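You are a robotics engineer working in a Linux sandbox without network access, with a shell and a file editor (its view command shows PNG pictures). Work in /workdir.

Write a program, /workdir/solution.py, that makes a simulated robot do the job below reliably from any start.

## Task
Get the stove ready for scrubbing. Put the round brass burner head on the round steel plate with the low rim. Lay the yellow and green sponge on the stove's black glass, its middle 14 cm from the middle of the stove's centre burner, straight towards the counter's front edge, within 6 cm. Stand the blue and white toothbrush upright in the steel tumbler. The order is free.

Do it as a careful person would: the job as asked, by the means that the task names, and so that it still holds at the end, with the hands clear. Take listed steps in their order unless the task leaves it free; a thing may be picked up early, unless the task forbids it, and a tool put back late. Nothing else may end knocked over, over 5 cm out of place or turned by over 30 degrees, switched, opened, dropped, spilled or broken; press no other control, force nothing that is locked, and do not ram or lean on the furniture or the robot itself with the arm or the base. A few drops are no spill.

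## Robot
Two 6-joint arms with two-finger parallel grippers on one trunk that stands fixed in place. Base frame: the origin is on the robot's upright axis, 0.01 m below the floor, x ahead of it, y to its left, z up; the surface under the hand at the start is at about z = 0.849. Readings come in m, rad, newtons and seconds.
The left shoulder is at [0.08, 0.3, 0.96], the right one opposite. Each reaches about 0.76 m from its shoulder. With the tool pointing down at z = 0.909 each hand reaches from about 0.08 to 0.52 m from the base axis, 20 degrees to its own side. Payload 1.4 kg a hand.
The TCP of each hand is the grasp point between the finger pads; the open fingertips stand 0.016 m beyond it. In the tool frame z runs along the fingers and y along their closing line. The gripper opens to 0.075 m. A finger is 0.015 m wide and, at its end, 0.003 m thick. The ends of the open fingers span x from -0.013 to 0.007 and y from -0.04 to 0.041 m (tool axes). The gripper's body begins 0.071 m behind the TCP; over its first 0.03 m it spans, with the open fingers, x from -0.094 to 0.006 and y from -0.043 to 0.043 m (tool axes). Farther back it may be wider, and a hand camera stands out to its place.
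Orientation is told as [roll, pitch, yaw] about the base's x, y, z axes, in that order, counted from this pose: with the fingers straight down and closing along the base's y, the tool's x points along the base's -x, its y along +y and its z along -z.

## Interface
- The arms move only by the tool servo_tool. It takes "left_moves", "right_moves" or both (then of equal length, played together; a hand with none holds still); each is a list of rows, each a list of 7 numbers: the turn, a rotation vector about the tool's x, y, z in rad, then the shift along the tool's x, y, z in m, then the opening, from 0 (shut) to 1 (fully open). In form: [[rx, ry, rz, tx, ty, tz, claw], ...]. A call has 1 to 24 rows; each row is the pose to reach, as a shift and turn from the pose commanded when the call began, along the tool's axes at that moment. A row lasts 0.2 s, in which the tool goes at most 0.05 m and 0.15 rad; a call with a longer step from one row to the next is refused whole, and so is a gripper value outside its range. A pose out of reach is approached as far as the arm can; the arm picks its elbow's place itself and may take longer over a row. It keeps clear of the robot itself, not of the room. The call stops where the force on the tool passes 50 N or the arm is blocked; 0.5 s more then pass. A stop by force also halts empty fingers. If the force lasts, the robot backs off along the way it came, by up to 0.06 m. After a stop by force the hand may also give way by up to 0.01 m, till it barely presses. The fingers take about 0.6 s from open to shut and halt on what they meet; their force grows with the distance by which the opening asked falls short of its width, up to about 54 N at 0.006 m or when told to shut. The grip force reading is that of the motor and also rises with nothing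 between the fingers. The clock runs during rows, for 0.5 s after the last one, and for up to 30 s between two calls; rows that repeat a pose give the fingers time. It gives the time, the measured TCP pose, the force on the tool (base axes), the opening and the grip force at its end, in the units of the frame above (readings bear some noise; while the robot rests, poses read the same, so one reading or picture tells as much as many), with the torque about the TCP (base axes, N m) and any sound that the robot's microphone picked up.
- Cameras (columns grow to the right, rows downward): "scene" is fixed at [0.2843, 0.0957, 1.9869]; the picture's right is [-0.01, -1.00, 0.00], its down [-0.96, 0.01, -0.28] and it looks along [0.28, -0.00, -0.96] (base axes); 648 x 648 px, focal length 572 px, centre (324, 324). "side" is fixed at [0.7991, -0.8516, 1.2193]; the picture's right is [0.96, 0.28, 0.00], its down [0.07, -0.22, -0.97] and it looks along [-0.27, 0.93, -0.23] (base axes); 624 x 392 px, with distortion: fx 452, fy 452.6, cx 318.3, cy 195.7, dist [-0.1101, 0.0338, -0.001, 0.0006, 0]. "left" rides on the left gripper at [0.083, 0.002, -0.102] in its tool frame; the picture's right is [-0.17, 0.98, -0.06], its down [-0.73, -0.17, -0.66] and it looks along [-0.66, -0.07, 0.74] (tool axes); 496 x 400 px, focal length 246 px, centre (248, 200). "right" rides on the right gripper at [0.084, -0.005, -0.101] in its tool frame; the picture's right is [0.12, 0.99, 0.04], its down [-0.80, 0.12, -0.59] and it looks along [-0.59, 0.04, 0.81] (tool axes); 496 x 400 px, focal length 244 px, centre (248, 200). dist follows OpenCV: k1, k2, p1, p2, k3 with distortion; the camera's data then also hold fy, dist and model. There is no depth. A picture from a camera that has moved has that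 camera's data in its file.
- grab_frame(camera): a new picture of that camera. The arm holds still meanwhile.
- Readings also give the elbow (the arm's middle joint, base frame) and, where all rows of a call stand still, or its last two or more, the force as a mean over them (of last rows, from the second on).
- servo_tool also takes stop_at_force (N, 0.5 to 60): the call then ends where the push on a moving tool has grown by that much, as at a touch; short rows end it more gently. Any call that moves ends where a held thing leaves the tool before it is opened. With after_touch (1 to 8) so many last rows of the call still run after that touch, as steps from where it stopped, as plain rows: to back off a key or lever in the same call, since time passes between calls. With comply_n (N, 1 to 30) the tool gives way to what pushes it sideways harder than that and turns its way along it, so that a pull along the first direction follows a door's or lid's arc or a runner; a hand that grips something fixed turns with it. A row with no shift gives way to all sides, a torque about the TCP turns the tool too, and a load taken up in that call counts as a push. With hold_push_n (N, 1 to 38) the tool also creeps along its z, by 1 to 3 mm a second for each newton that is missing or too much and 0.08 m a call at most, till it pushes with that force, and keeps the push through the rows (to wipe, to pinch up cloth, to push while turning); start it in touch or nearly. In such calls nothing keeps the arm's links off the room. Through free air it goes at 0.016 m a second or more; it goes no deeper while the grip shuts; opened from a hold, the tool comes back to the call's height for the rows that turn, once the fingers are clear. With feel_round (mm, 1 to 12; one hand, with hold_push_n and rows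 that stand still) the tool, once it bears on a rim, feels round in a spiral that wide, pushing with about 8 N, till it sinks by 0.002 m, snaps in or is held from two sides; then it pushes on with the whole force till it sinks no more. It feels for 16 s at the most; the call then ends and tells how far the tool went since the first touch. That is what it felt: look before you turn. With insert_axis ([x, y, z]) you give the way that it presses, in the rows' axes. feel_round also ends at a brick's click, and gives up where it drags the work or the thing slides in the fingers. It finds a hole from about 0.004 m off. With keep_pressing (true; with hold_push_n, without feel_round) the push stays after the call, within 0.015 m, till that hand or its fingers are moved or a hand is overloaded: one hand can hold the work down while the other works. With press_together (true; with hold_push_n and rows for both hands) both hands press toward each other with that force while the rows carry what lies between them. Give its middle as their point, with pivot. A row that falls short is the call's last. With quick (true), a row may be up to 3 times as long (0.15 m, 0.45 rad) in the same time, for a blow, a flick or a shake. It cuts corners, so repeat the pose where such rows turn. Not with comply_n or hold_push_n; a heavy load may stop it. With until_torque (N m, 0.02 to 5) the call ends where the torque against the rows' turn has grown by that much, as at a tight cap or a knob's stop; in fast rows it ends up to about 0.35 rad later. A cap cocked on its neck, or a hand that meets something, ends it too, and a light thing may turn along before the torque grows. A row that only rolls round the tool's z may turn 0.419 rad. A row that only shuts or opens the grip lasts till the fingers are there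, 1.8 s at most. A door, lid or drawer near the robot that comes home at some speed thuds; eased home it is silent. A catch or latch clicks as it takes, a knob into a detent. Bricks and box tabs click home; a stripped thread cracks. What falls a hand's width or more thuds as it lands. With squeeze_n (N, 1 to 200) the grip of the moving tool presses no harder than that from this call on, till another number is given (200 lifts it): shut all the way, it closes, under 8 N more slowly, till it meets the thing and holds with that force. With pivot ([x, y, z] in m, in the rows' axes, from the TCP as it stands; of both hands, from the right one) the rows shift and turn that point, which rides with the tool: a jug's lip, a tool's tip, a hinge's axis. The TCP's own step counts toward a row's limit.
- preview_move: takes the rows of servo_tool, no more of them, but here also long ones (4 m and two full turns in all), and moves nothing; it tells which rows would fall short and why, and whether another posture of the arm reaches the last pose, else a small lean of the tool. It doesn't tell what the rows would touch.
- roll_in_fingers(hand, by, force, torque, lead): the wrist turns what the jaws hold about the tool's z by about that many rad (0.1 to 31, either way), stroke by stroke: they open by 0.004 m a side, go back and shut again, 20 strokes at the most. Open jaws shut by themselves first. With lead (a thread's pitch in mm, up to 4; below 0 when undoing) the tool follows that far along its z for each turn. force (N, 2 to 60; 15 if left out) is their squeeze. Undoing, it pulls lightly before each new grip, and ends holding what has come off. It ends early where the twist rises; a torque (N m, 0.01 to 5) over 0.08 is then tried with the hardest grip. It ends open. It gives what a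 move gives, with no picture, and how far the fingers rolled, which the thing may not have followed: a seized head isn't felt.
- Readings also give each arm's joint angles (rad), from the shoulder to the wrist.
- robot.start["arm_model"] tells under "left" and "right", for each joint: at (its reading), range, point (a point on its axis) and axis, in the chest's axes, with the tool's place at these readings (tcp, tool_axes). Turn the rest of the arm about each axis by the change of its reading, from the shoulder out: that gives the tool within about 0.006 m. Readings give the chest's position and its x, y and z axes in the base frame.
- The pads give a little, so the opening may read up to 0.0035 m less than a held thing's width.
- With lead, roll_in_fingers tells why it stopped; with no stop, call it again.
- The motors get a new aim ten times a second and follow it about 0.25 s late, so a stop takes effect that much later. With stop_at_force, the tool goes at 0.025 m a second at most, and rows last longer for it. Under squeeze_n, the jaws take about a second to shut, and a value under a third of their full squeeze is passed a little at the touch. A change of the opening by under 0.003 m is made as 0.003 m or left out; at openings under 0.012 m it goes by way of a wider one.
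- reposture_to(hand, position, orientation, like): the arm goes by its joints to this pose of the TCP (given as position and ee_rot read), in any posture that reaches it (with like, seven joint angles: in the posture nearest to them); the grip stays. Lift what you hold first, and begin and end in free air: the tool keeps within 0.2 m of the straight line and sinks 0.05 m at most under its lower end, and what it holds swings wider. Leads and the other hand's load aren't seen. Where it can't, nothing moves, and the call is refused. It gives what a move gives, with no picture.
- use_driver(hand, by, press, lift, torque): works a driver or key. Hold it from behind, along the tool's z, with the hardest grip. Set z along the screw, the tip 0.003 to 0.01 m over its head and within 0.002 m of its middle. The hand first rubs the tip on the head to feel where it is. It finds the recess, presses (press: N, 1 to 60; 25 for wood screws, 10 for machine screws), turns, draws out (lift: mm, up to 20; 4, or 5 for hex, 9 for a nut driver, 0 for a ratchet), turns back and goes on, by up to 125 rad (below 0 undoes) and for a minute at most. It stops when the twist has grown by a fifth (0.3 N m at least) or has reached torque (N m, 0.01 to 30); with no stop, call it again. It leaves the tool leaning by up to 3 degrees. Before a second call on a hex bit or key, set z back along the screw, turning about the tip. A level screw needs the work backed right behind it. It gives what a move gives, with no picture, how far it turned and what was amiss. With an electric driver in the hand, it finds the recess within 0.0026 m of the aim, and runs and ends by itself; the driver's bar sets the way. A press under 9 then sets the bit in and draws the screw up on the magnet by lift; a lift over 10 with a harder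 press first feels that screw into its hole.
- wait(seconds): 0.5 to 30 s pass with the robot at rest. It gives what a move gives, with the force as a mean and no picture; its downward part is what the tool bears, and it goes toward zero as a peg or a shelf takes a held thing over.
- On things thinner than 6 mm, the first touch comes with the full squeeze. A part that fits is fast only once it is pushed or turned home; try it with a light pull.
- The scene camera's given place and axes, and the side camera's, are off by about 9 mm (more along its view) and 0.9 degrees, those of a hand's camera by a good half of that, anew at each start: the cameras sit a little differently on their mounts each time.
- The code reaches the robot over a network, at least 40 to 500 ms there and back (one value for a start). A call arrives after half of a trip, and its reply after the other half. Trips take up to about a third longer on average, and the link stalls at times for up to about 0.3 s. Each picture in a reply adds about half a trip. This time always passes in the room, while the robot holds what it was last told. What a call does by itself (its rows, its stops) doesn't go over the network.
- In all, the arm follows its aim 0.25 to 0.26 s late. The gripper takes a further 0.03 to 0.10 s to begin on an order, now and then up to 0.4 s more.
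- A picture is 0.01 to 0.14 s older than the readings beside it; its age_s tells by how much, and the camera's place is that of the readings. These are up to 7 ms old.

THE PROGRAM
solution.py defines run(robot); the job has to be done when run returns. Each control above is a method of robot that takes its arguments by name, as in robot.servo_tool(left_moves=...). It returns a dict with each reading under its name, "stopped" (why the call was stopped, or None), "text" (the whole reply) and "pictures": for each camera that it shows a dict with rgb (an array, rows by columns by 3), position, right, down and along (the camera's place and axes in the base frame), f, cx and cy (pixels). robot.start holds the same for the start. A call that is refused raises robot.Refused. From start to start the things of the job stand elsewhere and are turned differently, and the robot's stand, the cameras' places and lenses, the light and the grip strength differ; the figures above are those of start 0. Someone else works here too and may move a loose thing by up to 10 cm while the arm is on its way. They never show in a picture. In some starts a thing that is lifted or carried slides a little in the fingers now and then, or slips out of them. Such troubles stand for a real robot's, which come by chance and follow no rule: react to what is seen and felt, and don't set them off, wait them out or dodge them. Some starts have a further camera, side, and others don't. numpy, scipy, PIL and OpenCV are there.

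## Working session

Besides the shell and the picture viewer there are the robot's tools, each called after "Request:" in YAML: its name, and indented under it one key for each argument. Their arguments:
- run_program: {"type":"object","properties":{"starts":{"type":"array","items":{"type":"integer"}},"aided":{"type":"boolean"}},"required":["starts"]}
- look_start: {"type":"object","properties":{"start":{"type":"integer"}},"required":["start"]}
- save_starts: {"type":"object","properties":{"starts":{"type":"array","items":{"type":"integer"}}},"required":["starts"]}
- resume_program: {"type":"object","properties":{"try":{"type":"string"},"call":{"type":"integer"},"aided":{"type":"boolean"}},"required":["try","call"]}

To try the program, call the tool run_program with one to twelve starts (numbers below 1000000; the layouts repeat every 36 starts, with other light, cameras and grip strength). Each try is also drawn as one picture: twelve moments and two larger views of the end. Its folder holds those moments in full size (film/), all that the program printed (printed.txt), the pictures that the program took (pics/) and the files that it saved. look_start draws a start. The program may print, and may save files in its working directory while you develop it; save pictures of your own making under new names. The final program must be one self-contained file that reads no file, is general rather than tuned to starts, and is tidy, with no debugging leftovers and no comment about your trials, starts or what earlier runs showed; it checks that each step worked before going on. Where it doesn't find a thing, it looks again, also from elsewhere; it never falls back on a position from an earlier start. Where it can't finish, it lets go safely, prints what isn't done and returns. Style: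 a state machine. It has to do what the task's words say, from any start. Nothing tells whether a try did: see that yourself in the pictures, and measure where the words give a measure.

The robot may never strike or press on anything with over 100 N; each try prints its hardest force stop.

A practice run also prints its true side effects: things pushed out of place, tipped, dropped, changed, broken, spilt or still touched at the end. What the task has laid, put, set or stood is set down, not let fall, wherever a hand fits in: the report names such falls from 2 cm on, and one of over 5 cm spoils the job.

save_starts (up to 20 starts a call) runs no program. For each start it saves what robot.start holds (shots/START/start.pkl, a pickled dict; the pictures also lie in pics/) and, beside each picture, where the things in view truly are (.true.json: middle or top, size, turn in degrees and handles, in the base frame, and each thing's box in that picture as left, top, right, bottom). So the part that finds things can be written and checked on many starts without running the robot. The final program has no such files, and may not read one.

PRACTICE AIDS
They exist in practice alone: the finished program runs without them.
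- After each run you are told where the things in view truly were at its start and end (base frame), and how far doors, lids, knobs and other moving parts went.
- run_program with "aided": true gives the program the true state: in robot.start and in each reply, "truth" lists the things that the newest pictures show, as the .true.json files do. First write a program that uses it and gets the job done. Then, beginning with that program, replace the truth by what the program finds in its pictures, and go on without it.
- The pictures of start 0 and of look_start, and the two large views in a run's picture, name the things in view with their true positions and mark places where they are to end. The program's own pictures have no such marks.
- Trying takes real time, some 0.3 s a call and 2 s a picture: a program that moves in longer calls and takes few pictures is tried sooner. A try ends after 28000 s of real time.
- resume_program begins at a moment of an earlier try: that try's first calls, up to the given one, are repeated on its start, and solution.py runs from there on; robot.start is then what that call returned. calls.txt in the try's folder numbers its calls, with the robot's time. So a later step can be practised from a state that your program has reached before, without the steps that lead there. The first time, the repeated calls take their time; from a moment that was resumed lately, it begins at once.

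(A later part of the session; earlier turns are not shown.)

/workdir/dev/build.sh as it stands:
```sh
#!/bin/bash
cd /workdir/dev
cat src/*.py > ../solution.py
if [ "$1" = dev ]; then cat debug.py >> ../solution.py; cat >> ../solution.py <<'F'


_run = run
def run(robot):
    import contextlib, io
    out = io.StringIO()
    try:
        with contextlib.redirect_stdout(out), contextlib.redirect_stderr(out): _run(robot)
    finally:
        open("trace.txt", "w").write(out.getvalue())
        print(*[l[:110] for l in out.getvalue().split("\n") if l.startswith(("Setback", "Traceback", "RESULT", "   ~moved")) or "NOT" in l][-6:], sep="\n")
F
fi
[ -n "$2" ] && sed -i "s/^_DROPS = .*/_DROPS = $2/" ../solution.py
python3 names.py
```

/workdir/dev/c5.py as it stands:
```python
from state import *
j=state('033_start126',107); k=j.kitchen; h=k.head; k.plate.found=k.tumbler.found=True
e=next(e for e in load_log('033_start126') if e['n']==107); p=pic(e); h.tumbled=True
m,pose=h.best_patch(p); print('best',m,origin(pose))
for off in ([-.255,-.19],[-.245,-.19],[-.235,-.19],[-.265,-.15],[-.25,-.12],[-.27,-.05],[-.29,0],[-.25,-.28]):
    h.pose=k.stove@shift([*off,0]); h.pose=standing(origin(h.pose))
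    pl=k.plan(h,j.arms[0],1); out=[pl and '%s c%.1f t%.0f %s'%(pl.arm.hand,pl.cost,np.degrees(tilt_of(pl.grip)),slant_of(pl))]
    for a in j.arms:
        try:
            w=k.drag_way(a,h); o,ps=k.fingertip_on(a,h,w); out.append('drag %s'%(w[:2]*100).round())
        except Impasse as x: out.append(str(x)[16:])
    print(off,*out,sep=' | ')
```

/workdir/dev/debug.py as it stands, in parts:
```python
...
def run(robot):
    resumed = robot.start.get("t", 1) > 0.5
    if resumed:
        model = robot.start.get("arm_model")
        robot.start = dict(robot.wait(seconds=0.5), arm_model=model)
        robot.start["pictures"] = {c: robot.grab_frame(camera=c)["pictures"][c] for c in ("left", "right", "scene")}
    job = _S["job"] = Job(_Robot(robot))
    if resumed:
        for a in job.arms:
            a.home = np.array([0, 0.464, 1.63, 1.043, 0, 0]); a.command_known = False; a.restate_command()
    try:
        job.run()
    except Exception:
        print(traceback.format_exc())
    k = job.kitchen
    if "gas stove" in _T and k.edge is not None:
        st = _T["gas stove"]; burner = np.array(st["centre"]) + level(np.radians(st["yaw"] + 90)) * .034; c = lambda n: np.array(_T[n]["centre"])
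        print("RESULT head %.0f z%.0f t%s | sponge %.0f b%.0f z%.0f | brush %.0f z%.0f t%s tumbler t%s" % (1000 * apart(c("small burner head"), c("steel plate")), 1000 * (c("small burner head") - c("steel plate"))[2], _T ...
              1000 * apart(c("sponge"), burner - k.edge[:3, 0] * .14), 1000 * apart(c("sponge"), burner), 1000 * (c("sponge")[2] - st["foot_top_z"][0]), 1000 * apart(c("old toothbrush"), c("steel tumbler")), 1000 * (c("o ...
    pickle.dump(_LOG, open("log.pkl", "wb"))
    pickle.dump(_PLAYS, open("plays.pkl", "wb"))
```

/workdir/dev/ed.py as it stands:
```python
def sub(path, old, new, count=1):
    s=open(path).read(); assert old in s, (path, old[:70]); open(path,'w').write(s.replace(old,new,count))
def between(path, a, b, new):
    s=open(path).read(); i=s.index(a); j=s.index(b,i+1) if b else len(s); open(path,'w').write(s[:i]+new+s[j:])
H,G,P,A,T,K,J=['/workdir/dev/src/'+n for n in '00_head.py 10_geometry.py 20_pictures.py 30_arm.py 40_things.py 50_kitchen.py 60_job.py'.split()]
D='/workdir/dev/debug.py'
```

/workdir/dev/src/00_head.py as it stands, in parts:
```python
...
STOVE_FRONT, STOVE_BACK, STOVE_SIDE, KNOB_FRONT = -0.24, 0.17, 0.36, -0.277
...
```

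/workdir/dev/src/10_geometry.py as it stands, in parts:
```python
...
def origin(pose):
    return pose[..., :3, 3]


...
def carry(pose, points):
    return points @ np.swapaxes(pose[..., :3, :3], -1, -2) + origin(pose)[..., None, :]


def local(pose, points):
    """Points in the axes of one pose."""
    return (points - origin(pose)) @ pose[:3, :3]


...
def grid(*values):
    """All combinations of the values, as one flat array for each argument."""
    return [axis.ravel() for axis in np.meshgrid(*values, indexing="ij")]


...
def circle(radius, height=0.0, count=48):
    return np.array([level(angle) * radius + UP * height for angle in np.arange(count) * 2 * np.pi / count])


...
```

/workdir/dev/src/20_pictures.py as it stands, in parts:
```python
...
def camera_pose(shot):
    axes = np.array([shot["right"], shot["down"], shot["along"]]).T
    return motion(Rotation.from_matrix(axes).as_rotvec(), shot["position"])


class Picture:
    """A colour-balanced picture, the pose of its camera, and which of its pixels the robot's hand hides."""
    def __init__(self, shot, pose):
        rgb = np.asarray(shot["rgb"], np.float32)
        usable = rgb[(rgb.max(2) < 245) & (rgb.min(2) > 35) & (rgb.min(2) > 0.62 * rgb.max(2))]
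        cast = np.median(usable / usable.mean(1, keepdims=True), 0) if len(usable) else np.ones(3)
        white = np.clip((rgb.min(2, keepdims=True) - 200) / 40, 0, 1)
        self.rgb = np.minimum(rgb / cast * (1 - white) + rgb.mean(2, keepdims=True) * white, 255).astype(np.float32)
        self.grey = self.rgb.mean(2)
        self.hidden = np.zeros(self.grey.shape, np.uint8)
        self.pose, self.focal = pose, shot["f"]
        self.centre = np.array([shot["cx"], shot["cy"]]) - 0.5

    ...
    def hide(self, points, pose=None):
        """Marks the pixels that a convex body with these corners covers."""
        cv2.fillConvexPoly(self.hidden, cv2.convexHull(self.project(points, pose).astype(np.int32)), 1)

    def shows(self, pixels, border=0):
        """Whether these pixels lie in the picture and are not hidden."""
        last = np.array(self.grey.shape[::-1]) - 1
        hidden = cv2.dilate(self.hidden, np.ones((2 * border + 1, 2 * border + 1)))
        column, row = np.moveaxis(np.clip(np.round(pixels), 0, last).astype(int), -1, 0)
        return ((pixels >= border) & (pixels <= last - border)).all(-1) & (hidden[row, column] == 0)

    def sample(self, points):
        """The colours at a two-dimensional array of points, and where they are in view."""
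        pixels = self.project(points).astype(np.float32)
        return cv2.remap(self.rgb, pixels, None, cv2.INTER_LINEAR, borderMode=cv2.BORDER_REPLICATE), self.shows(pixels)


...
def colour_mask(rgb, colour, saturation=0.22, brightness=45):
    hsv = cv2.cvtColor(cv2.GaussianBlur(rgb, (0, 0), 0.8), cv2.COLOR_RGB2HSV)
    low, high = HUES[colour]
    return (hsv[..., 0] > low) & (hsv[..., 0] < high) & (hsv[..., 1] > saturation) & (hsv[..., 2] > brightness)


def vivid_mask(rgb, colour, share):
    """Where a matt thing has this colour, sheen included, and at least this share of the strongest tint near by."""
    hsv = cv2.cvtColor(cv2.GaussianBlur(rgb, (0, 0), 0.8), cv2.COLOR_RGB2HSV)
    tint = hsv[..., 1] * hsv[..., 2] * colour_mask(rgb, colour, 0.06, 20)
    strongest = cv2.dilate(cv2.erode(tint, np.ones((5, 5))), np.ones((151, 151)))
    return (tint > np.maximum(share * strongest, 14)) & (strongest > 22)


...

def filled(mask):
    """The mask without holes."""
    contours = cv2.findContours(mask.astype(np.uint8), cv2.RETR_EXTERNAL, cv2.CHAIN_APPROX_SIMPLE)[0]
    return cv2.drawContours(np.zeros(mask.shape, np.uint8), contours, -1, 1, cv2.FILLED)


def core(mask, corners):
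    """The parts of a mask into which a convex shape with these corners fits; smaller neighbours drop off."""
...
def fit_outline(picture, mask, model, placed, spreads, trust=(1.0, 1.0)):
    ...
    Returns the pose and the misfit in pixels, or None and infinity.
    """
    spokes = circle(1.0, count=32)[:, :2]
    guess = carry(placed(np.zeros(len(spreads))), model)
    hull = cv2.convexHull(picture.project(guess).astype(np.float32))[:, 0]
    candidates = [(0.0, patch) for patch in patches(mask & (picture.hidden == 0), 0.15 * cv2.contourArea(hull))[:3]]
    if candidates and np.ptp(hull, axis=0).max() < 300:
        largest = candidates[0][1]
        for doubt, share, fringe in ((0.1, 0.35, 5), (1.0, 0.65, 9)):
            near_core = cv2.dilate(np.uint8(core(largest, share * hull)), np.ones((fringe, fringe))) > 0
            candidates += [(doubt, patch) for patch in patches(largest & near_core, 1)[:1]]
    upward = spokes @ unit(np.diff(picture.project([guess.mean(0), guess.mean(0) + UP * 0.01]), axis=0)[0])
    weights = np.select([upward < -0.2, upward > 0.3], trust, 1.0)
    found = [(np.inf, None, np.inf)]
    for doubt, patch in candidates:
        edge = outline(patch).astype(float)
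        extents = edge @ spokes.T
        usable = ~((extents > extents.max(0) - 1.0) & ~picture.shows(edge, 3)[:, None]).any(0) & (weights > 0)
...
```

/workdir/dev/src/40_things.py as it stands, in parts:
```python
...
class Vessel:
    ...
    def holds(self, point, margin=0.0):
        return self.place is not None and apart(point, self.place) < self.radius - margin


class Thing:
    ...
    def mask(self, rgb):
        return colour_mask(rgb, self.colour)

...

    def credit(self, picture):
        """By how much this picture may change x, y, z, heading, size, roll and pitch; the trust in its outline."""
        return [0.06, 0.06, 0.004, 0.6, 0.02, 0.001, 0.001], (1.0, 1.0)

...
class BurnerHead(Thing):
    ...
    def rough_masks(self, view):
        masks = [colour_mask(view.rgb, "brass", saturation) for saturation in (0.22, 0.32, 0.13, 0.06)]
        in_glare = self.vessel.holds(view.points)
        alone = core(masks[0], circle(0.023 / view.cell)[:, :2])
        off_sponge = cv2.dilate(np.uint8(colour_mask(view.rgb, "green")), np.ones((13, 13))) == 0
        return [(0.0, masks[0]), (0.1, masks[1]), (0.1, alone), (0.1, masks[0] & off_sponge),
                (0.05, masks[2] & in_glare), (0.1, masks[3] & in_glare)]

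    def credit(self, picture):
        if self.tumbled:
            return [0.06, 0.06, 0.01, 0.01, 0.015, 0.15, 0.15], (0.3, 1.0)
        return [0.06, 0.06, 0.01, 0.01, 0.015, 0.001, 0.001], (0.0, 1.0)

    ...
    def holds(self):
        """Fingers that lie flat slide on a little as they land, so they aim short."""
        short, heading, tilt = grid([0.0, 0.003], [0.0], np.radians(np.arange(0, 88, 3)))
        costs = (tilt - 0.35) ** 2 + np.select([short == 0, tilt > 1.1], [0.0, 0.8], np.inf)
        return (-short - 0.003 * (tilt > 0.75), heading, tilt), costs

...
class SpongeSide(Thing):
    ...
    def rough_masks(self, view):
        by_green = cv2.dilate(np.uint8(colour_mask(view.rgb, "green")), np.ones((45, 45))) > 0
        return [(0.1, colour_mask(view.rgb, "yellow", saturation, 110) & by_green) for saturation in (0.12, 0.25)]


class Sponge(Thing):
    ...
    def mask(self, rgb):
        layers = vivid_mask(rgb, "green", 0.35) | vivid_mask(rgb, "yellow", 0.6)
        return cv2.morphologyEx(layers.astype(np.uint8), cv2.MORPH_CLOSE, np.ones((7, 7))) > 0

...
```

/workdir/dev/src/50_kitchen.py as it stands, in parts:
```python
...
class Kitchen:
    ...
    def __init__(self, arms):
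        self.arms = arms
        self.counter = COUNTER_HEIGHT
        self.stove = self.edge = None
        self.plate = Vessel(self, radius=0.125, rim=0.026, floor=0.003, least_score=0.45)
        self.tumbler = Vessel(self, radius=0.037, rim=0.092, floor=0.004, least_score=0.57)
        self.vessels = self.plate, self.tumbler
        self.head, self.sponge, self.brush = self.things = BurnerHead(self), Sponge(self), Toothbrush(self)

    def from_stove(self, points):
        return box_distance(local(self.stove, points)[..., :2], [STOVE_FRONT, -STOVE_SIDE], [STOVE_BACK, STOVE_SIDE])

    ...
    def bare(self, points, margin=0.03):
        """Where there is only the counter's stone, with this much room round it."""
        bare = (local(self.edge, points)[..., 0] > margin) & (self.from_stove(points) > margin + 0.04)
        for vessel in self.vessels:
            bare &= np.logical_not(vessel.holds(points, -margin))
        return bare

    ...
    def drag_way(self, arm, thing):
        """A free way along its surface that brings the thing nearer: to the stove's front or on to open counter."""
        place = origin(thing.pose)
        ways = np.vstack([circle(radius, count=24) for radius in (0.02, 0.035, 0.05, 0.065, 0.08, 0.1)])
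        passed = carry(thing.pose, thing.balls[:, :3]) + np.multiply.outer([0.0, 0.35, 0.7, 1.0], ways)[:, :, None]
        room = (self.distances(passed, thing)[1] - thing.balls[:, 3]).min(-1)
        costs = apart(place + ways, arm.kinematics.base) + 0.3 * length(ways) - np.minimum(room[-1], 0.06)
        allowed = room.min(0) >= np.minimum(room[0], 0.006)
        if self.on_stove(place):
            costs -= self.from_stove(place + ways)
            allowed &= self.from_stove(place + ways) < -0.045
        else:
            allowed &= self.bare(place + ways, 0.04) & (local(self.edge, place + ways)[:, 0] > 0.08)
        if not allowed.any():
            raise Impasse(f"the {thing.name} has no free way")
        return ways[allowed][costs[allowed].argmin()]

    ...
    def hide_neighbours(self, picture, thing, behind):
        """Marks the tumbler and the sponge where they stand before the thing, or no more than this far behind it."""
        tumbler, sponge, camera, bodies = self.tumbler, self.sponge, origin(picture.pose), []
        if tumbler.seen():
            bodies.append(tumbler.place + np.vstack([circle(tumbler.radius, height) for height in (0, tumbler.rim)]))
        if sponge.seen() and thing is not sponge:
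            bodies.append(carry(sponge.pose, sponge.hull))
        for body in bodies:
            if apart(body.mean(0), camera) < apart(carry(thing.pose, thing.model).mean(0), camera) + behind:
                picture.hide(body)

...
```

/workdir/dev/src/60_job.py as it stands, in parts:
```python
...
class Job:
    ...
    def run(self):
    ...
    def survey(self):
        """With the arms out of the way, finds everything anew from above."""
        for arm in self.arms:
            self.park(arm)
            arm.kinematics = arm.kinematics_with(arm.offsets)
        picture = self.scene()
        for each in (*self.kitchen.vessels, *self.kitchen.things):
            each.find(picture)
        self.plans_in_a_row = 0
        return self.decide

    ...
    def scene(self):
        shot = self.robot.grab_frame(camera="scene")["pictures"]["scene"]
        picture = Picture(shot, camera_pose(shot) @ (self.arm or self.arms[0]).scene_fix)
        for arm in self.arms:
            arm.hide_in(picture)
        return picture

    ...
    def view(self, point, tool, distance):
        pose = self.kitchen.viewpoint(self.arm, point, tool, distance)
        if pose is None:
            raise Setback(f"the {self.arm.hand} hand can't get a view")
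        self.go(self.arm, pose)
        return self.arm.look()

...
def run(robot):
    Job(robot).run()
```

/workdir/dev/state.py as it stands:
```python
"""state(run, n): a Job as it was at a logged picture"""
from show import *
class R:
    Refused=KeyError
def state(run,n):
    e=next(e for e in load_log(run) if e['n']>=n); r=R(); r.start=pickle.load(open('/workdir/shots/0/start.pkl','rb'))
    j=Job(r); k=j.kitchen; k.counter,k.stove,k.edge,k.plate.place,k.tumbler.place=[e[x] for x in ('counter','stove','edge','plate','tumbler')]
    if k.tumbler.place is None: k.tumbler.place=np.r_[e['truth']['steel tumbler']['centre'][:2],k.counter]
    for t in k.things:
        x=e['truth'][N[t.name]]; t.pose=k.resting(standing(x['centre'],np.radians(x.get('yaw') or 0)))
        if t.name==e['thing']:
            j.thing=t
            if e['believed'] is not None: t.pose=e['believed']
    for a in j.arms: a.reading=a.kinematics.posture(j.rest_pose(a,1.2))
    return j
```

```bash
cd /workdir/dev && cat > e.py <<'E'
from ed import *
sub(P,'''        self.grey = self.rgb.mean(2)

    def place''','''        self.grey, self.from_afar = self.rgb.mean(2), picture.pose[2, 3] > height + 0.7

    def place''')
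between(T,'''        masks = [colour_mask(view.rgb, "brass", saturation)''','    def credit(','''        """Brass that wasn't there at first counts for more, so that a half hidden head is found after a fall."""
        masks = [colour_mask(view.rgb, "brass", saturation) for saturation in (0.22, 0.32, 0.13, 0.06)]
        in_glare = self.vessel.holds(view.points)
        off_sponge = masks[0] & ~grown(colour_mask(view.rgb, "green"), 6 if view.from_afar else 20)
        if not view.from_afar:
            return [(0.0, off_sponge), (0.05, masks[2] & in_glare)]
        ways = [(0.0, masks[0]), (0.1, masks[1]), (0.05, masks[2] & in_glare), (0.1, masks[3] & in_glare),
                (0.1, off_sponge), (0.1, core(masks[0], circle(0.023 / view.cell)[:, :2]))]
        if self.tumbled:
            at_first = colour_mask(self.kitchen.first_picture.sample(view.points)[0], "brass", 0.18)
            ways.append((-0.45, off_sponge & ~grown(at_first, 5)))
        return ways

''')
sub(T,'''        off_sponge = masks[0] & ~grown(colour_mask(view.rgb, "green"), 6 if view.from_afar else 20)
''','''        off_sponge = masks[0] & ~grown(vivid_mask(view.rgb, "green", 0.35), 6 if view.from_afar else 20)
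''')
sub(P,'def filled(mask):','''def grown(mask, by):
    return cv2.dilate(mask.astype(np.uint8), np.ones((2 * by + 1, 2 * by + 1))) > 0


def filled(mask):''')
sub(P,"hidden = cv2.dilate(self.hidden, np.ones((2 * border + 1, 2 * border + 1)))\n        column","column")
sub(P,"& (hidden[row, column] == 0)","& ~grown(self.hidden, border)[row, column]")
sub(P,'''((0.1, 0.35, 5), (1.0, 0.65, 9)):
            near_core = cv2.dilate(np.uint8(core(largest, share * hull)), np.ones((fringe, fringe))) > 0''','''((0.1, 0.35, 2), (1.0, 0.65, 4)):
            near_core = grown(core(largest, share * hull), fringe)''')
sub(T,'''cv2.dilate(np.uint8(colour_mask(view.rgb, "green")), np.ones((45, 45))) > 0''','''grown(colour_mask(view.rgb, "green"), 22)''')
sub(K,"self.stove = self.edge = None","self.stove = self.edge = self.first_picture = None")
sub(J,'''        picture = self.scene()
        for each in (*self''','''        picture = self.scene()
        self.kitchen.first_picture = self.kitchen.first_picture or picture
        for each in (*self''')
sub(K,'''        allowed = room.min(0) >= np.minimum(room[0], 0.006)''','''        allowed = room.min(0) >= np.minimum(room[0] - 0.005, 0.006)''')
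sub(K,'''            allowed &= self.bare(place + ways, 0.04) & (local(self.edge, place + ways)[:, 0] > 0.08)''','''            costs += 0.2 * ~self.bare(place + ways, 0.04) - 2 * np.minimum(self.from_stove(place + ways), 0.08)
            allowed &= local(self.edge, place + ways)[:, 0] > 0.08''')
sub(K,'''        for body in bodies:
''','''        if 0 <= self.from_stove(origin(thing.pose)) < 0.035:
            corners = grid([STOVE_FRONT, 0.0], [-STOVE_SIDE, STOVE_SIDE], [0.03, 0.05])
            picture.hide(carry(self.stove, np.stack(corners, -1)))
        for body in bodies:
''')
sub(K,'"""Marks the tumbler and the sponge where they stand before the thing, or no more than this far behind it."""','''"""Marks the tumbler and the sponge where they stand before the thing, or no more than this far behind it.

        The stove is marked where the thing reaches under it.
        """''')
sub(D,'''    try:
        job.run()''','''        job.kitchen.head.tumbled = True
        job.kitchen.first_picture = Picture(dict(robot.start["pictures"]["scene"], rgb=0 * robot.start["pictures"]["scene"]["rgb"]), camera_pose(robot.start["pictures"]["scene"]))
    try:
        job.run()''')
E
python3 e.py; ./build.sh dev; sed -i "s/h.tumbled=True/h.tumbled=True; k.first_picture=pic(load_log('033_start126')[1])/" c5.py; python3 c5.py; grep -n reposture ../runs/033_start126/calls.txt | head -5
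```

```text
best 0.26305358790660865 [ 0.658 -0.158  0.841]
[-0.255, -0.19] | right c2.5 t39 s-17 l0 | is out of reach | drag [ -3. -10.]
[-0.245, -0.19] | right c2.3 t39 s0 l0 | is out of reach | drag [ -3. -10.]
[-0.235, -0.19] | right c3.1 t45 s0 l0 | is out of reach | is out of reach
[-0.265, -0.15] | None | drag [-10.   0.] | drag [-10.  -3.]
[-0.25, -0.12] | None | drag [-5.  9.] | drag [-5.  9.]
[-0.27, -0.05] | None | is out of reach | drag [-9.  5.]
[-0.29, 0] | None | drag [-7.  7.] | drag [-6.  0.]
[-0.25, -0.28] | right c2.1 t42 s17 l0 | is out of reach | drag [-9. -5.]
2:2 3.2 s reposture_to
4:4 6.4 s reposture_to
71:71 116.5 s reposture_to
104:104 173.3 s reposture_to
```

```bash
cd /workdir/dev; ls; wc src/*.py; cat build.sh; awk 'length>120' src/*.py; sed -n 100,112p ../runs/033_start126/calls.txt
```

```text
40.bak
a.png
a.py
aims.py
b.py
build.sh
c.py
c2.py
c3.py
c4.py
c5.py
cal
cal.py
cal2.py
cal3.py
cal4.py
cal5.py
calc.pkl
calls.py
common.py
d_brush.png
d_head.png
d_sponge.png
debug.py
discs.py
drops.py
e.py
ed.py
exp_grip.py
faces.pkl
faces.py
fitshow.py
grips.py
heads.py
hgrip.py
kinfit.py
kinfit2.py
lib.py
m1.png
m2.png
m2.sh
mock.py
mont.py
names.py
o0.txt
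o1.txt
old
pl.py
probe_kin.py
recal.py
show.py
slides.py
slips.py
slips2.py
solution_v1.py
src
src.bak30
state.py
t.py
t2.sh
tips.pkl
tips.py
touch.py
tr.sh
up.py
viewlog.py
    43    246   1730 src/00_head.py
   175    778   6084 src/10_geometry.py
   326   2101  17910 src/20_pictures.py
   243   1524  13690 src/30_arm.py
   385   2322  19495 src/40_things.py
   347   2469  21865 src/50_kitchen.py
   471   2115  21971 src/60_job.py
  1990  11555 102745 total
#!/bin/bash
cd /workdir/dev
cat src/*.py > ../solution.py
if [ "$1" = dev ]; then cat debug.py >> ../solution.py; cat >> ../solution.py <<'F'


_run = run
def run(robot):
    import contextlib, io
    out = io.StringIO()
    try:
        with contextlib.redirect_stdout(out), contextlib.redirect_stderr(out): _run(robot)
    finally:
        open("trace.txt", "w").write(out.getvalue())
        print(*[l[:110] for l in out.getvalue().split("\n") if l.startswith(("Setback", "Traceback", "RESULT", "   ~moved")) or "NOT" in l][-6:], sep="\n")
F
fi
[ -n "$2" ] && sed -i "s/^_DROPS = .*/_DROPS = $2/" ../solution.py
python3 names.py
100 165.3 s servo_tool
101 168.8 s servo_tool
102 170.7 s servo_tool
103 172.4 s servo_tool
104 173.3 s reposture_to
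105 178.8 s servo_tool
106 181.3 s servo_tool
107 181.6 s grab_frame
108 187.0 s grab_frame
109 193.6 s servo_tool
110 195.1 s servo_tool
111 195.3 s grab_frame
112 197.9 s servo_tool
```

```bash
cd /workdir/dev; ./build.sh dev; cat src/00_head.py src/60_job.py
```

```text
"""Gets the stove ready for scrubbing: burner head onto the plate, sponge onto the glass, toothbrush into the tumbler.

The scene camera gives the rough layout and checks the results. Each arm calibrates itself before its first use, from
its fingertips and the speckle of the counter, and then aims with its hand camera. Grips and paths are chosen with a
model of the arm and the kitchen. The class Job, at the end, is the state machine.
"""

import contextlib
import itertools
from collections import Counter
from typing import NamedTuple

import cv2
import numpy as np
from scipy.optimize import least_squares
from scipy.sparse.csgraph import dijkstra
from scipy.spatial.transform import Rotation

# Nominal sizes in m. Heights of things count from the surface that they stand on.
COUNTER_HEIGHT = 0.84
GLASS, TRAY_RIM, TRAY_RADIUS = 0.1, 0.103, 0.09
BURNER_SPAN, BURNER_SETBACK = 0.485, 0.1145
STOVE_FRONT, STOVE_BACK, STOVE_SIDE, KNOB_FRONT = -0.24, 0.17, 0.36, -0.277
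HEAD_PROFILE = [(0.026, 0.0), (0.0345, 0.008), (0.0345, 0.013), (0.021, 0.024)]
SPONGE_LENGTH, SPONGE_WIDTH, SPONGE_HEIGHT = 0.09, 0.06, 0.032
BRUSH_LENGTH, BRUSH_AXIS, BLUE_MIDDLE = 0.19, 0.005, -0.037
BLUE_PROFILE = [(-0.071, 0.0078), (-0.045, 0.008), (-0.025, 0.0073), (-0.003, 0.0057)]
SPONGE_DISTANCE = 0.14
HUES = {"brass": (22, 66), "green": (72, 165), "yellow": (40, 72), "blue": (200, 255)}

FULL_OPENING, EMPTY_OPENING = 0.075, 0.0025
STOPOVER_COST = 2.5
FINGERTIPS = np.array([[0.006, -0.039, 0.016], [0.006, 0.039, 0.016]])
UP = np.array([0.0, 0.0, 1.0])
TOOL_DOWN = np.diag([-1.0, 1.0, -1.0, 1.0])


class Setback(Exception):
    """A step did not work."""


class Impasse(Setback):
    """A thing can't be seen or reached as matters stand."""


# The job

class Job:
    """The state machine. Each state is a method that returns the next state; a Setback leads to recover."""

    TRIES, SETBACKS, STEPS = 28, 10, 700

    def __init__(self, robot):
        self.robot = robot
        self.arms = [Arm(robot, "left"), Arm(robot, "right")]
        self.kitchen = Kitchen(self.arms)
        self.thing = self.plan = self.arm = self.grip = self.taken_at = self.target = None
        self.tries, self.drags, self.setbacks, self.impasses = Counter(), Counter(), Counter(), Counter()
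        self.plans_in_a_row = 0

    def run(self):
        state = self.raise_hands
        for _ in range(self.STEPS):
            try:
                state = state()
            except (Setback, self.robot.Refused) as setback:
                print("Setback:", setback)
                self.setbacks[self.thing] += 1
                self.impasses[self.thing] += isinstance(setback, Impasse)
                state = self.recover if self.setbacks[self.thing] < self.SETBACKS + 4 else None
            if state is None:
                break
        self.let_go()
        self.report()

    # States

    def raise_hands(self):
        """Both hands go straight up, leaning no more than the wrists need."""
        for arm in self.arms:
            leaning, waypoints = leaned(arm.pose, arm.posture[0], np.arange(0, 1.3, 0.02)), []
            for height in np.linspace(0, max(0, COUNTER_HEIGHT + 0.22 - arm.pose[2, 3]), 7)[1:]:
                postures = arm.kinematics.posture(shift(UP * height) @ leaning)
                waypoints.append(postures[np.argmax((postures[:, 3] < 1.45) & (postures[:, 2] > 0.6))])
            arm.follow(waypoints)
            arm.command_known = False
            arm.restate_command()
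        return self.map_room

    def map_room(self):
        for swing in (0.0, 0.0, 0.6, 1.2):
            if swing:
                for arm in self.arms:
                    arm.follow([arm.kinematics.posture(self.rest_pose(arm, swing))])
            if self.find_fixtures(self.scene()):
                return self.survey
        print("The stove or the counter's edge is not to be seen.")
        return None

    def survey(self):
        """With the arms out of the way, finds everything anew from above."""
        for arm in self.arms:
            self.park(arm)
            arm.kinematics = arm.kinematics_with(arm.offsets)
        picture = self.scene()
        self.kitchen.first_picture = self.kitchen.first_picture or picture
        for each in (*self.kitchen.vessels, *self.kitchen.things):
            each.find(picture)
        self.plans_in_a_row = 0
        return self.decide

    def decide(self):
        """Takes up the first thing that isn't done. After every second impasse a thing waits for the others."""
        waiting = [thing for thing in self.kitchen.things
                   if not thing.done() and self.tries[thing] < self.TRIES and self.setbacks[thing] < self.SETBACKS]
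        if not waiting:
            return None
        self.thing = min(waiting, key=lambda thing: self.impasses[thing] // 2)
        if self.missing():
            return self.search
        return self.tip_over if self.thing is self.kitchen.sponge and self.thing.on_its_side() else self.choose

    def search(self):
        """Looks again for what is missing: from above, then by hand where it was last and along the counter."""
        kitchen, thing = self.kitchen, self.thing
        self.find_missing(self.scene())
        spots = carry(kitchen.edge, np.array([[x, y, 0.0] for y in np.arange(-0.8, 0.5, 0.16) for x in (0.12, 0.32)]))
        spots = [origin(kitchen.resting(shift(spot))) for spot in spots]
        views = [(arm, spot) for arm in self.arms for spot in spots if apart(spot, arm.kinematics.base) < 0.7]
        if thing.last_place is not None:
            views.insert(0, (self.nearest_arm(thing.last_place), thing.last_place))
        for arm, spot in views:
            if not self.missing():
                return self.decide
            self.take_arm(arm)
            pose = kitchen.viewpoint(arm, spot, pointing(arm.heading_to(spot), 0.1), 0.3)
            if pose is not None:
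                self.go(arm, pose)
                self.find_missing(arm.look())
        if self.missing():
            self.setbacks[thing] += 2
            self.impasses[thing] += 1
            raise Impasse(f"the {thing.name} or its place is not to be found")
        return self.decide

    def tip_over(self):
        """Pushes the sponge, which has come to stand on its side, flat with the shut fingers."""
        arm = self.nearest_arm(origin(self.thing.pose))
        if arm is not self.arm:
            self.take_arm(arm)
            return self.survey
        self.tries[self.thing] += 4
        start, end = self.kitchen.tipping_stroke(arm)
        arm.set_claw(0.0)
        self.go(arm, self.kitchen.raised(arm, start, 0.04))
        arm.follow(arm.kinematics.posture(np.array([start, end])), 0.3)
        self.rise(arm, 0.04, 0.4)
        return self.survey

    def drag(self):
        """With a fingertip on its top, draws the thing out of a place where no grip fits well."""
        arm, thing, kitchen = self.arm, self.thing, self.kitchen
        self.drags[thing] += 1
        for looks_left in (2, 1, 0):
            way = kitchen.drag_way(arm, thing)
            opening, pose = kitchen.fingertip_on(arm, thing, way)
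            arm.set_claw(opening)
            self.go(arm, kitchen.raised(arm, pose, 0.02))
            arm.settle(kitchen.raised(arm, pose, 0.02), 0.004)
            if looks_left:
                thing.aim(arm.look())
        arm.touch_down(pose, kitchen.way_up(arm, pose), Descent(early=0.01, beyond=0.006, firmness=0.007, push=0.007))
        arm.bear_down(thing.press)
        self.slide(arm, way, 0.15)
        arm.bear_down(0.0)
        self.rise(arm, 0.04, 0.4)
        return self.survey

    def choose(self):
        """Plans with which arm and grip the thing is taken, and whether it needs a stopover."""
        self.tries[self.thing] += 1
        self.plans_in_a_row += 1
        if self.tries[self.thing] > self.TRIES:
            return self.decide
        self.thing.last_place = origin(self.thing.pose)
        if self.thing is self.kitchen.head and self.thing.on_plate():
            return self.inspect
        self.plan = self.kitchen.plan(self.thing, self.arm, 0.5 * self.tries[self.thing])
        arm = self.plan.arm if self.plan else self.nearest_arm(origin(self.thing.pose), 0.005)
        if arm is not self.arm:
            self.take_arm(arm)
            return self.survey
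        if self.drags[self.thing] < (3 if self.plan is None else self.plan.cost > self.thing.hard_cost):
            return self.drag
        if self.plan is None:
            raise Impasse(f"no grip brings the {self.thing.name} to its place")
        return self.approach

    def inspect(self):
        """The head has tumbled on its way to the plate: if it lies face down, it is taken to be turned over."""
        head, place = self.thing, origin(self.thing.pose)
        self.take_arm(self.nearest_arm(origin(self.kitchen.stove)))
        picture = self.view(place, pointing(self.arm.heading_to(place), 0.1), 0.17)
        self.plan = self.kitchen.turning_plan(self.arm) if head.overturned(picture) and self.tries[head] < 14 else None
        head.tumbled = self.plan is not None
        return self.align if head.tumbled else self.survey

    def approach(self):
        """Takes a close look; if things aren't where they were thought to be, the plan is made again."""
        arm, thing = self.arm, self.thing
        believed, middle = thing.facing(arm), carry(thing.pose, thing.model).mean(0)
        arm.set_claw(FULL_OPENING)
        self.sight_tumbler()
        views = [(believed @ self.plan.approach, 0.19), (pointing(arm.heading_to(middle), 0.1), 0.24)]
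        if self.plan.approach[2, 2] > -0.85 and not self.kitchen.on_stove(middle):
            views.reverse()
        for tool, distance in views:
            if thing.aim(self.view(middle, tool, distance)):
                self.anchor(origin(believed))
                change = inverse(believed) @ thing.facing(arm)
                changed = max(length(origin(change)) / 0.014, length(rotation_of(change)) / 0.12) > self.tolerance()
                return self.choose if self.vessels_moved() or changed or self.plan_outdated() else self.align
        thing.empty_places.append(middle)
        raise Impasse(f"the {thing.name} is not where it was seen")

    def align(self):
        """Hovers over the thing until the picture shows it squarely under the fingers."""
        arm, thing = self.arm, self.thing
        arm.set_claw(thing.opening(self.plan.approach))
        for _ in range(6):
            believed = self.hover()
            if np.abs(arm.kinematics.posture(believed) - arm.posture).max() > 0.08:
                self.go(arm, believed, thing)
            arm.settle(believed, thing.across)
            if not thing.aim(arm.look()):
                raise self.failure(f"the {thing.name} is gone from under the hand")
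            if length(origin(believed) - origin(self.hover())) > 0.018 * self.tolerance() or self.plan_outdated():
                return self.choose
            miss = inverse(arm.pose) @ self.hover()
            centred = abs(miss[1, 3]) < 1.5 * thing.across
            if centred and length(origin(miss)) < 0.007 and length(rotation_of(miss)) < 0.06:
                return self.grasp
        raise self.failure(f"the hand doesn't come to rest over the {thing.name}")

    def grasp(self):
        arm, thing = self.arm, self.thing
        wanted = thing.facing(arm) @ self.plan.approach
        opening = arm.claw
        lifting = abs(wanted[2, 1]) * (opening - np.mean(thing.widths)) / 2
        descent = thing.descent._replace(push=thing.descent.push + lifting)
        if arm.touch_down(wanted, self.kitchen.way_up(arm, wanted), descent) > 0.009:
            raise self.failure(f"the fingers don't get down beside the {thing.name}")
        self.taken_at = arm.pose
        with contextlib.suppress(Setback):
            arm.shut(thing.squeeze)
        if not (arm.command_known and thing.widths[0] < arm.opening < thing.widths[1]):
            arm.set_claw(min(opening, arm.opening + 0.02))
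            raise self.failure(f"the fingers missed the {thing.name}")
        off = inverse(wanted) @ shift(UP * (wanted[2, 3] - arm.pose[2, 3])) @ arm.pose
        self.grip = self.plan.grip @ motion(rotation_of(off) * [0, 1, 0], origin(off) * [1, 0, 1])
        arm.load = thing.weight
        self.rise(arm, thing.rise, 0.3)
        self.check_hold()
        return self.transport

    def transport(self):
        """Carries the thing over its place, and on if that has been moved meanwhile."""
        arm, thing = self.arm, self.thing
        if self.inserting():
            self.sight_tumbler()
        self.go(arm, self.over_target())
        self.check_hold()
        if self.inserting() and self.setbacks[thing] < 4 and thing.shifted(arm.look(), arm.pose, self.grip):
            self.plan = self.plan._replace(stopover=self.taken_at)
            raise Setback("the toothbrush has shifted in the fingers")
        if self.vessels_moved():
            self.tries[thing] += 1
            if self.tries[thing] <= self.TRIES + 2:
                return self.transport
        return self.set_down

    def set_down(self):
        arm, thing = self.arm, self.thing
        inserting = self.inserting()
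        arm.settle(self.over_target(), 0.003)
        descent = Descent(early=0.016, beyond=0.016, firmness=0.002 if inserting else 0.0055)
        if arm.touch_down(self.target, self.kitchen.way_up(arm, self.target), descent) > 0.03:
            raise Setback(f"the {thing.name} meets something on its way down")
        if inserting and thing.handle_shows(arm.look(), arm.pose @ inverse(self.grip)):
            self.rise(arm, thing.lift, 0.5)
            raise Setback("the toothbrush has gone down beside the tumbler")
        laid = arm.pose @ inverse(self.grip)
        thing.pose, thing.last_place = None if inserting else laid, origin(laid)
        self.grip, arm.load = None, 0.0
        arm.set_claw(thing.claw, rows=3)
        if inserting:
            self.back_away(arm)
        else:
            self.rise(arm, thing.rise + 0.015, 0.4)
        return self.survey

    def recover(self):
        """Gets the hand into free air. A thing that it still holds goes on to its place, or at last back."""
        if self.kitchen.stove is None:
            return self.raise_hands
        arm = self.arm
        if self.grip is not None:
            arm.play([arm.command] * 6)
            if arm.opening < EMPTY_OPENING:
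                self.thing.pose, self.thing.last_place = None, origin(self.kitchen.resting(arm.pose))
                self.thing.tumbled = True
                self.grip, arm.load = None, 0.0
        if arm is not None:
            arm.load = max(arm.load, 0.0)
            with contextlib.suppress(Setback):
                self.rise(arm, 0.04, 0.5)
        for each in self.arms:
            each.restate_command()
        if self.grip is None:
            return self.survey
        self.vessels_moved()
        self.kitchen.tumbler.sighted = False
        if self.setbacks[self.thing] % 3 == 0 or self.setbacks[self.thing] >= self.SETBACKS:
            self.plan = self.plan._replace(stopover=self.taken_at)
        return self.transport

    def let_go(self):
        """Sets down what is still held, right where it is, and takes the hands away."""
        try:
            if self.grip is not None:
                self.arm.touch_down(self.arm.pose, UP, Descent(0.0, self.arm.pose[2, 3] - self.kitchen.counter, 0.006))
                self.grip, self.arm.load = None, 0.0
                self.arm.set_claw(self.thing.claw, rows=3)
                self.rise(self.arm, 0.05, 0.4)
            for arm in self.arms if self.kitchen.stove is not None else []:
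                self.park(arm)
        except (Setback, self.robot.Refused) as setback:
            print("The hands are not clear:", setback)

    def failure(self, reason):
        """A setback that speaks against the planned grip."""
        self.thing.failed_plans.append(self.plan)
        return Setback(reason)

    def report(self):
        for thing in self.kitchen.things:
            print(f"The {thing.name} is {'' if thing.done() else 'NOT '}{thing.place}.")

    # Seeing

    def scene(self):
        shot = self.robot.grab_frame(camera="scene")["pictures"]["scene"]
        picture = Picture(shot, camera_pose(shot) @ (self.arm or self.arms[0]).scene_fix)
        for arm in self.arms:
            arm.hide_in(picture)
        return picture

    def find_fixtures(self, picture):
        stove = find_stove(picture, self.kitchen.counter)
        edge = None if stove is None else find_counter_edge(picture, stove)
        if edge is not None:
            self.kitchen.stove, self.kitchen.edge = stove, edge
        return edge is not None

    def missing(self):
        return [each for each in (self.thing.vessel, self.thing) if each is not None and not each.seen()]

    def find_missing(self, picture):
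        for each in self.missing():
            each.find(picture)

    def vessels_moved(self):
        picture = self.scene()
        return any([vessel.follow(picture) for vessel in self.kitchen.vessels])

    def view(self, point, tool, distance):
        pose = self.kitchen.viewpoint(self.arm, point, tool, distance)
        if pose is None:
            raise Setback(f"the {self.arm.hand} hand can't get a view")
        self.go(self.arm, pose)
        return self.arm.look()

    def anchor(self, place):
        """Far out over the stove the arm's readings err the most: a thing that has not moved there corrects them."""
        offset = origin(self.thing.pose) - place
        if self.kitchen.on_stove(place) and 0.008 < length(offset) < 0.03:
            pose = self.thing.spot(self.scene())
            if pose is None or apart(origin(pose), place) < 0.006:
                self.arm.kinematics = Kinematics(self.arm.kinematics.base - 0.8 * offset)
                self.thing.pose = shift(-0.8 * offset) @ self.thing.pose

    def sight_tumbler(self):
        tumbler = self.kitchen.tumbler
        if self.thing.vessel is not tumbler or tumbler.sighted:
            return
        for swing, distance in ((0.0, 0.22), (0.5, 0.27)):
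            tool = pointing(self.arm.heading_to(tumbler.place) + swing, 0.2)
            if tumbler.sight(self.view(tumbler.place + UP * tumbler.rim, tool, distance)):
                return
        tumbler.empty_places.append(tumbler.place)
        raise Setback("the tumbler is not where it was seen")

    def check_hold(self):
        if self.arm.opening < EMPTY_OPENING:
            raise Setback(f"the {self.thing.name} slipped out")

    def take_arm(self, arm):
        """From here on this arm works, and places count as it reads them."""
        if arm is self.arm:
            return
        for each in self.arms:
            self.park(each)
        before, self.arm = self.arm, arm
        scene = self.scene()
        if not arm.calibrated:
            try:
                self.calibrate(arm, scene)
            except Setback:
                self.arm = before
                raise
        self.kitchen.counter = arm.counter
        self.find_fixtures(scene)

    def calibrate(self, arm, scene):
        """Shows the hand's camera its fingertips before the wall, then the counter from several sides."""
        kitchen = self.kitchen
        arm.set_claw(FULL_OPENING)
        for heading, tilt in zip(heading_of(kitchen.edge[:3, 0]) + either_way(-0.3), (1.0, 0.9, 1.1)):
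            self.go(arm, shift(arm.kinematics.base + level(heading) * 0.4 + UP * 0.16) @ pointing(heading, tilt))
            picture = arm.look()
            tips = find_fingertips(picture, picture.project(FINGERTIPS, arm.mount))
            if tips is not None:
                break
        pictures, readings = [], []
        for pose in kitchen.calibration_poses(arm):
            self.go(arm, pose)
            pictures.append(arm.look())
            readings.append(arm.reading)
        matches = speckle_matches(pictures, kitchen.counter, kitchen.bare)
        if tips is None or len(matches) < 5:
            raise Setback(f"the {arm.hand} camera shows too little to be calibrated")
        arm.calibrate(pictures, np.array(readings), matches, tips)
        arm.tie_in(scene, speckle_ties(scene, pictures, arm.counter, kitchen.bare))

    # Moving

    def nearest_arm(self, point, favour=0.1):
        return min(self.arms, key=lambda arm: apart(arm.kinematics.base, point) - favour * (arm is self.arm))

    def go(self, arm, pose, thing=None):
        if arm is self.arm and self.grip is not None:
            arm.follow(self.kitchen.path(arm, pose, self.thing, self.grip), 0.7)
        else:
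            arm.follow(self.kitchen.path(arm, pose, thing))

    def slide(self, arm, way, pace):
        """Straight along the way, drawing back as far as the reach demands."""
        back = np.outer(np.arange(0, 0.08, 0.004), -level(arm.posture[0]))
        waypoints = []
        for share in (0.25, 0.5, 0.75, 1.0):
            poses = shift(back + way * share) @ arm.pose
            waypoints += list(arm.kinematics.posture(poses[arm.leeway(poses).min(1) > 0.01][:1]))
        if waypoints:
            arm.follow(waypoints, pace)

    def rise(self, arm, height, pace):
        self.slide(arm, UP * height, pace)

    def back_away(self, arm):
        self.slide(arm, -0.1 * arm.pose[:3, 2] + UP * 0.02, 0.5)

    def rest_pose(self, arm, swing):
        heading = swing * np.sign(arm.kinematics.base[1])
        return shift(arm.kinematics.base + level(heading) * 0.27 + UP * 0.1) @ pointing(heading, 0.3)

    def park(self, arm):
        """Folds the arm and swings it to its own side until it is off the counter."""
        poses = [self.rest_pose(arm, swing) for swing in np.arange(-0.2, 1.5, 0.1)]
        pose = min(poses, key=lambda each: max(local(self.kitchen.edge, origin(each))[0], -0.18))
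        if length(origin(pose) - origin(arm.pose)) > 0.04:
            self.go(arm, pose)

    def plan_outdated(self):
        """Whether the planned grip has become much harder, now that the thing's place is better known."""
        arm, thing, approach = self.arm, self.thing, self.plan.approach[None]
        poses, openings = thing.facing(arm) @ approach, thing.opening(approach)
        return self.kitchen.visit_strain(arm, thing, poses, thing.rise, openings)[0] > self.plan.cost + self.tolerance()

    def tolerance(self):
        """A thing that lies askew looks different from each side, so each new plan in a row is kept more firmly."""
        return max(1.0, self.plans_in_a_row - 1.0)

    def inserting(self):
        return self.thing is self.kitchen.brush and self.plan.stopover is None

    def hover(self):
        """The pose for the last aim: just above the grip, or as much higher as the camera needs to see the thing."""
        wanted = self.thing.facing(self.arm) @ self.plan.approach
        camera_height = (self.plan.approach @ self.arm.mount)[2, 3]
        return self.kitchen.raised(self.arm, wanted, max(self.thing.rise, 0.025 - camera_height))

    def over_target(self):
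        """Chooses the tool's pose for setting the thing down; returns the pose above it."""
        if self.plan.stopover is not None:
            self.target = self.plan.stopover
            return self.kitchen.raised(self.arm, self.target, self.thing.rise)
        cost, self.target = self.kitchen.best_target(self.arm, self.thing, self.grip)
        if np.isinf(cost):
            raise Setback(f"the place of the {self.thing.name} can't be reached with this grip")
        return self.kitchen.raised(self.arm, self.target, self.thing.lift)


def run(robot):
    Job(robot).run()
```

Request:
resume_program:
  try: "033_start126"
  call: 107
  aided: true

```text
start 126: the program ran to its end; ended at 749 s after 302 calls; force stops 0; side effects: head small tipped; head small was dropped, not set down; small burner head was let fall 8 cm into its place; picture: runs/034_start126/film.png
truly, at the start (base frame, m): small burner head middle [0.702, 0.034, 0.958], turned -83.0 degrees; steel plate middle [0.5, -0.154, 0.859], turned -6.0 degrees; sponge middle [0.431, 0.049, 0.862]; gas stove middle [0.856, 0.053, 0.903], turned -83.0 degrees; old toothbrush middle [0.535, -0.507, 0.854], turned -179.0 degrees; steel tumbler middle [0.577, -0.404, 0.892], turned 7.0 degrees; large burner knob middle [0.631, 0.091, 0.906], turned to 0.0 degrees (shut 0.0, open 170.0); top stove unit pan drawer middle [0.606, -0.113, 0.726], slid to 0.0 (shut 0.0, open 0.475); large burner drip tray middle [0.748, 0.283, 0.944], turned -83.0 degrees; medium burner knob middle [0.647, -0.041, 0.906], turned to 0.0 degrees (shut 0.0, open 170.0); small burner knob middle [0.639, 0.025, 0.906], turned to 0.0 degrees (shut 0.0, open 170.0); medium burner drip tray middle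 [0.804, -0.198, 0.944], turned -83.0 degrees; right vessel cupboard door middle [0.358, 0.293, 0.461], turned to 0.0 degrees (shut 0.0, open 108.0)
truly, at the end (base frame, m): small burner head middle [0.66, -0.16, 0.858], turned 70.0 degrees; steel plate middle [0.499, -0.154, 0.859], turned -6.0 degrees; sponge middle [0.742, 0.039, 0.962]; gas stove middle [0.856, 0.053, 0.903], turned -83.0 degrees; old toothbrush middle [0.601, -0.412, 0.945], turned -20.0 degrees; steel tumbler middle [0.58, -0.405, 0.892], turned 7.0 degrees
truly, parts that move: large burner knob turns from 0 (shut) to 170 (open) degrees: 0 at the start, 0 to 0 on the way, 0 at the end; top stove unit pan drawer slides from 0 (shut) to 475 (open) mm: 0 at the start, 0 to 0 on the way, 0 at the end; medium burner knob turns from 0 (shut) to 170 (open) degrees: 0 at the start, 0 to 0.3 on the way, 0.3 at the end; small burner knob turns from 0 (shut) to 170 (open) degrees: 0 at the start, 0 to 0 on the way, 0 at the end; right vessel cupboard door turns from 0 (shut) to 108 (open) degrees: 0 at the start, 0 to 0 on the way, 0 at the end; middle stove unit pan drawer slides from 0 (shut) to 475 (open) mm: 0 at the start, 0 to 0 on the way, 0 at the end
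Setback: no grip brings the burner head to its place
Setback: no grip brings the burner head to its place
Setback: no grip brings the burner head to its place
Setback: no grip brings the burner head to its place
The burner head is NOT on the plate.
RESULT head 161 z-1 t180 | sponge 9 b149 z116 | brush 22 z99 t85 tumbler t0 | tries 29 2 3
```

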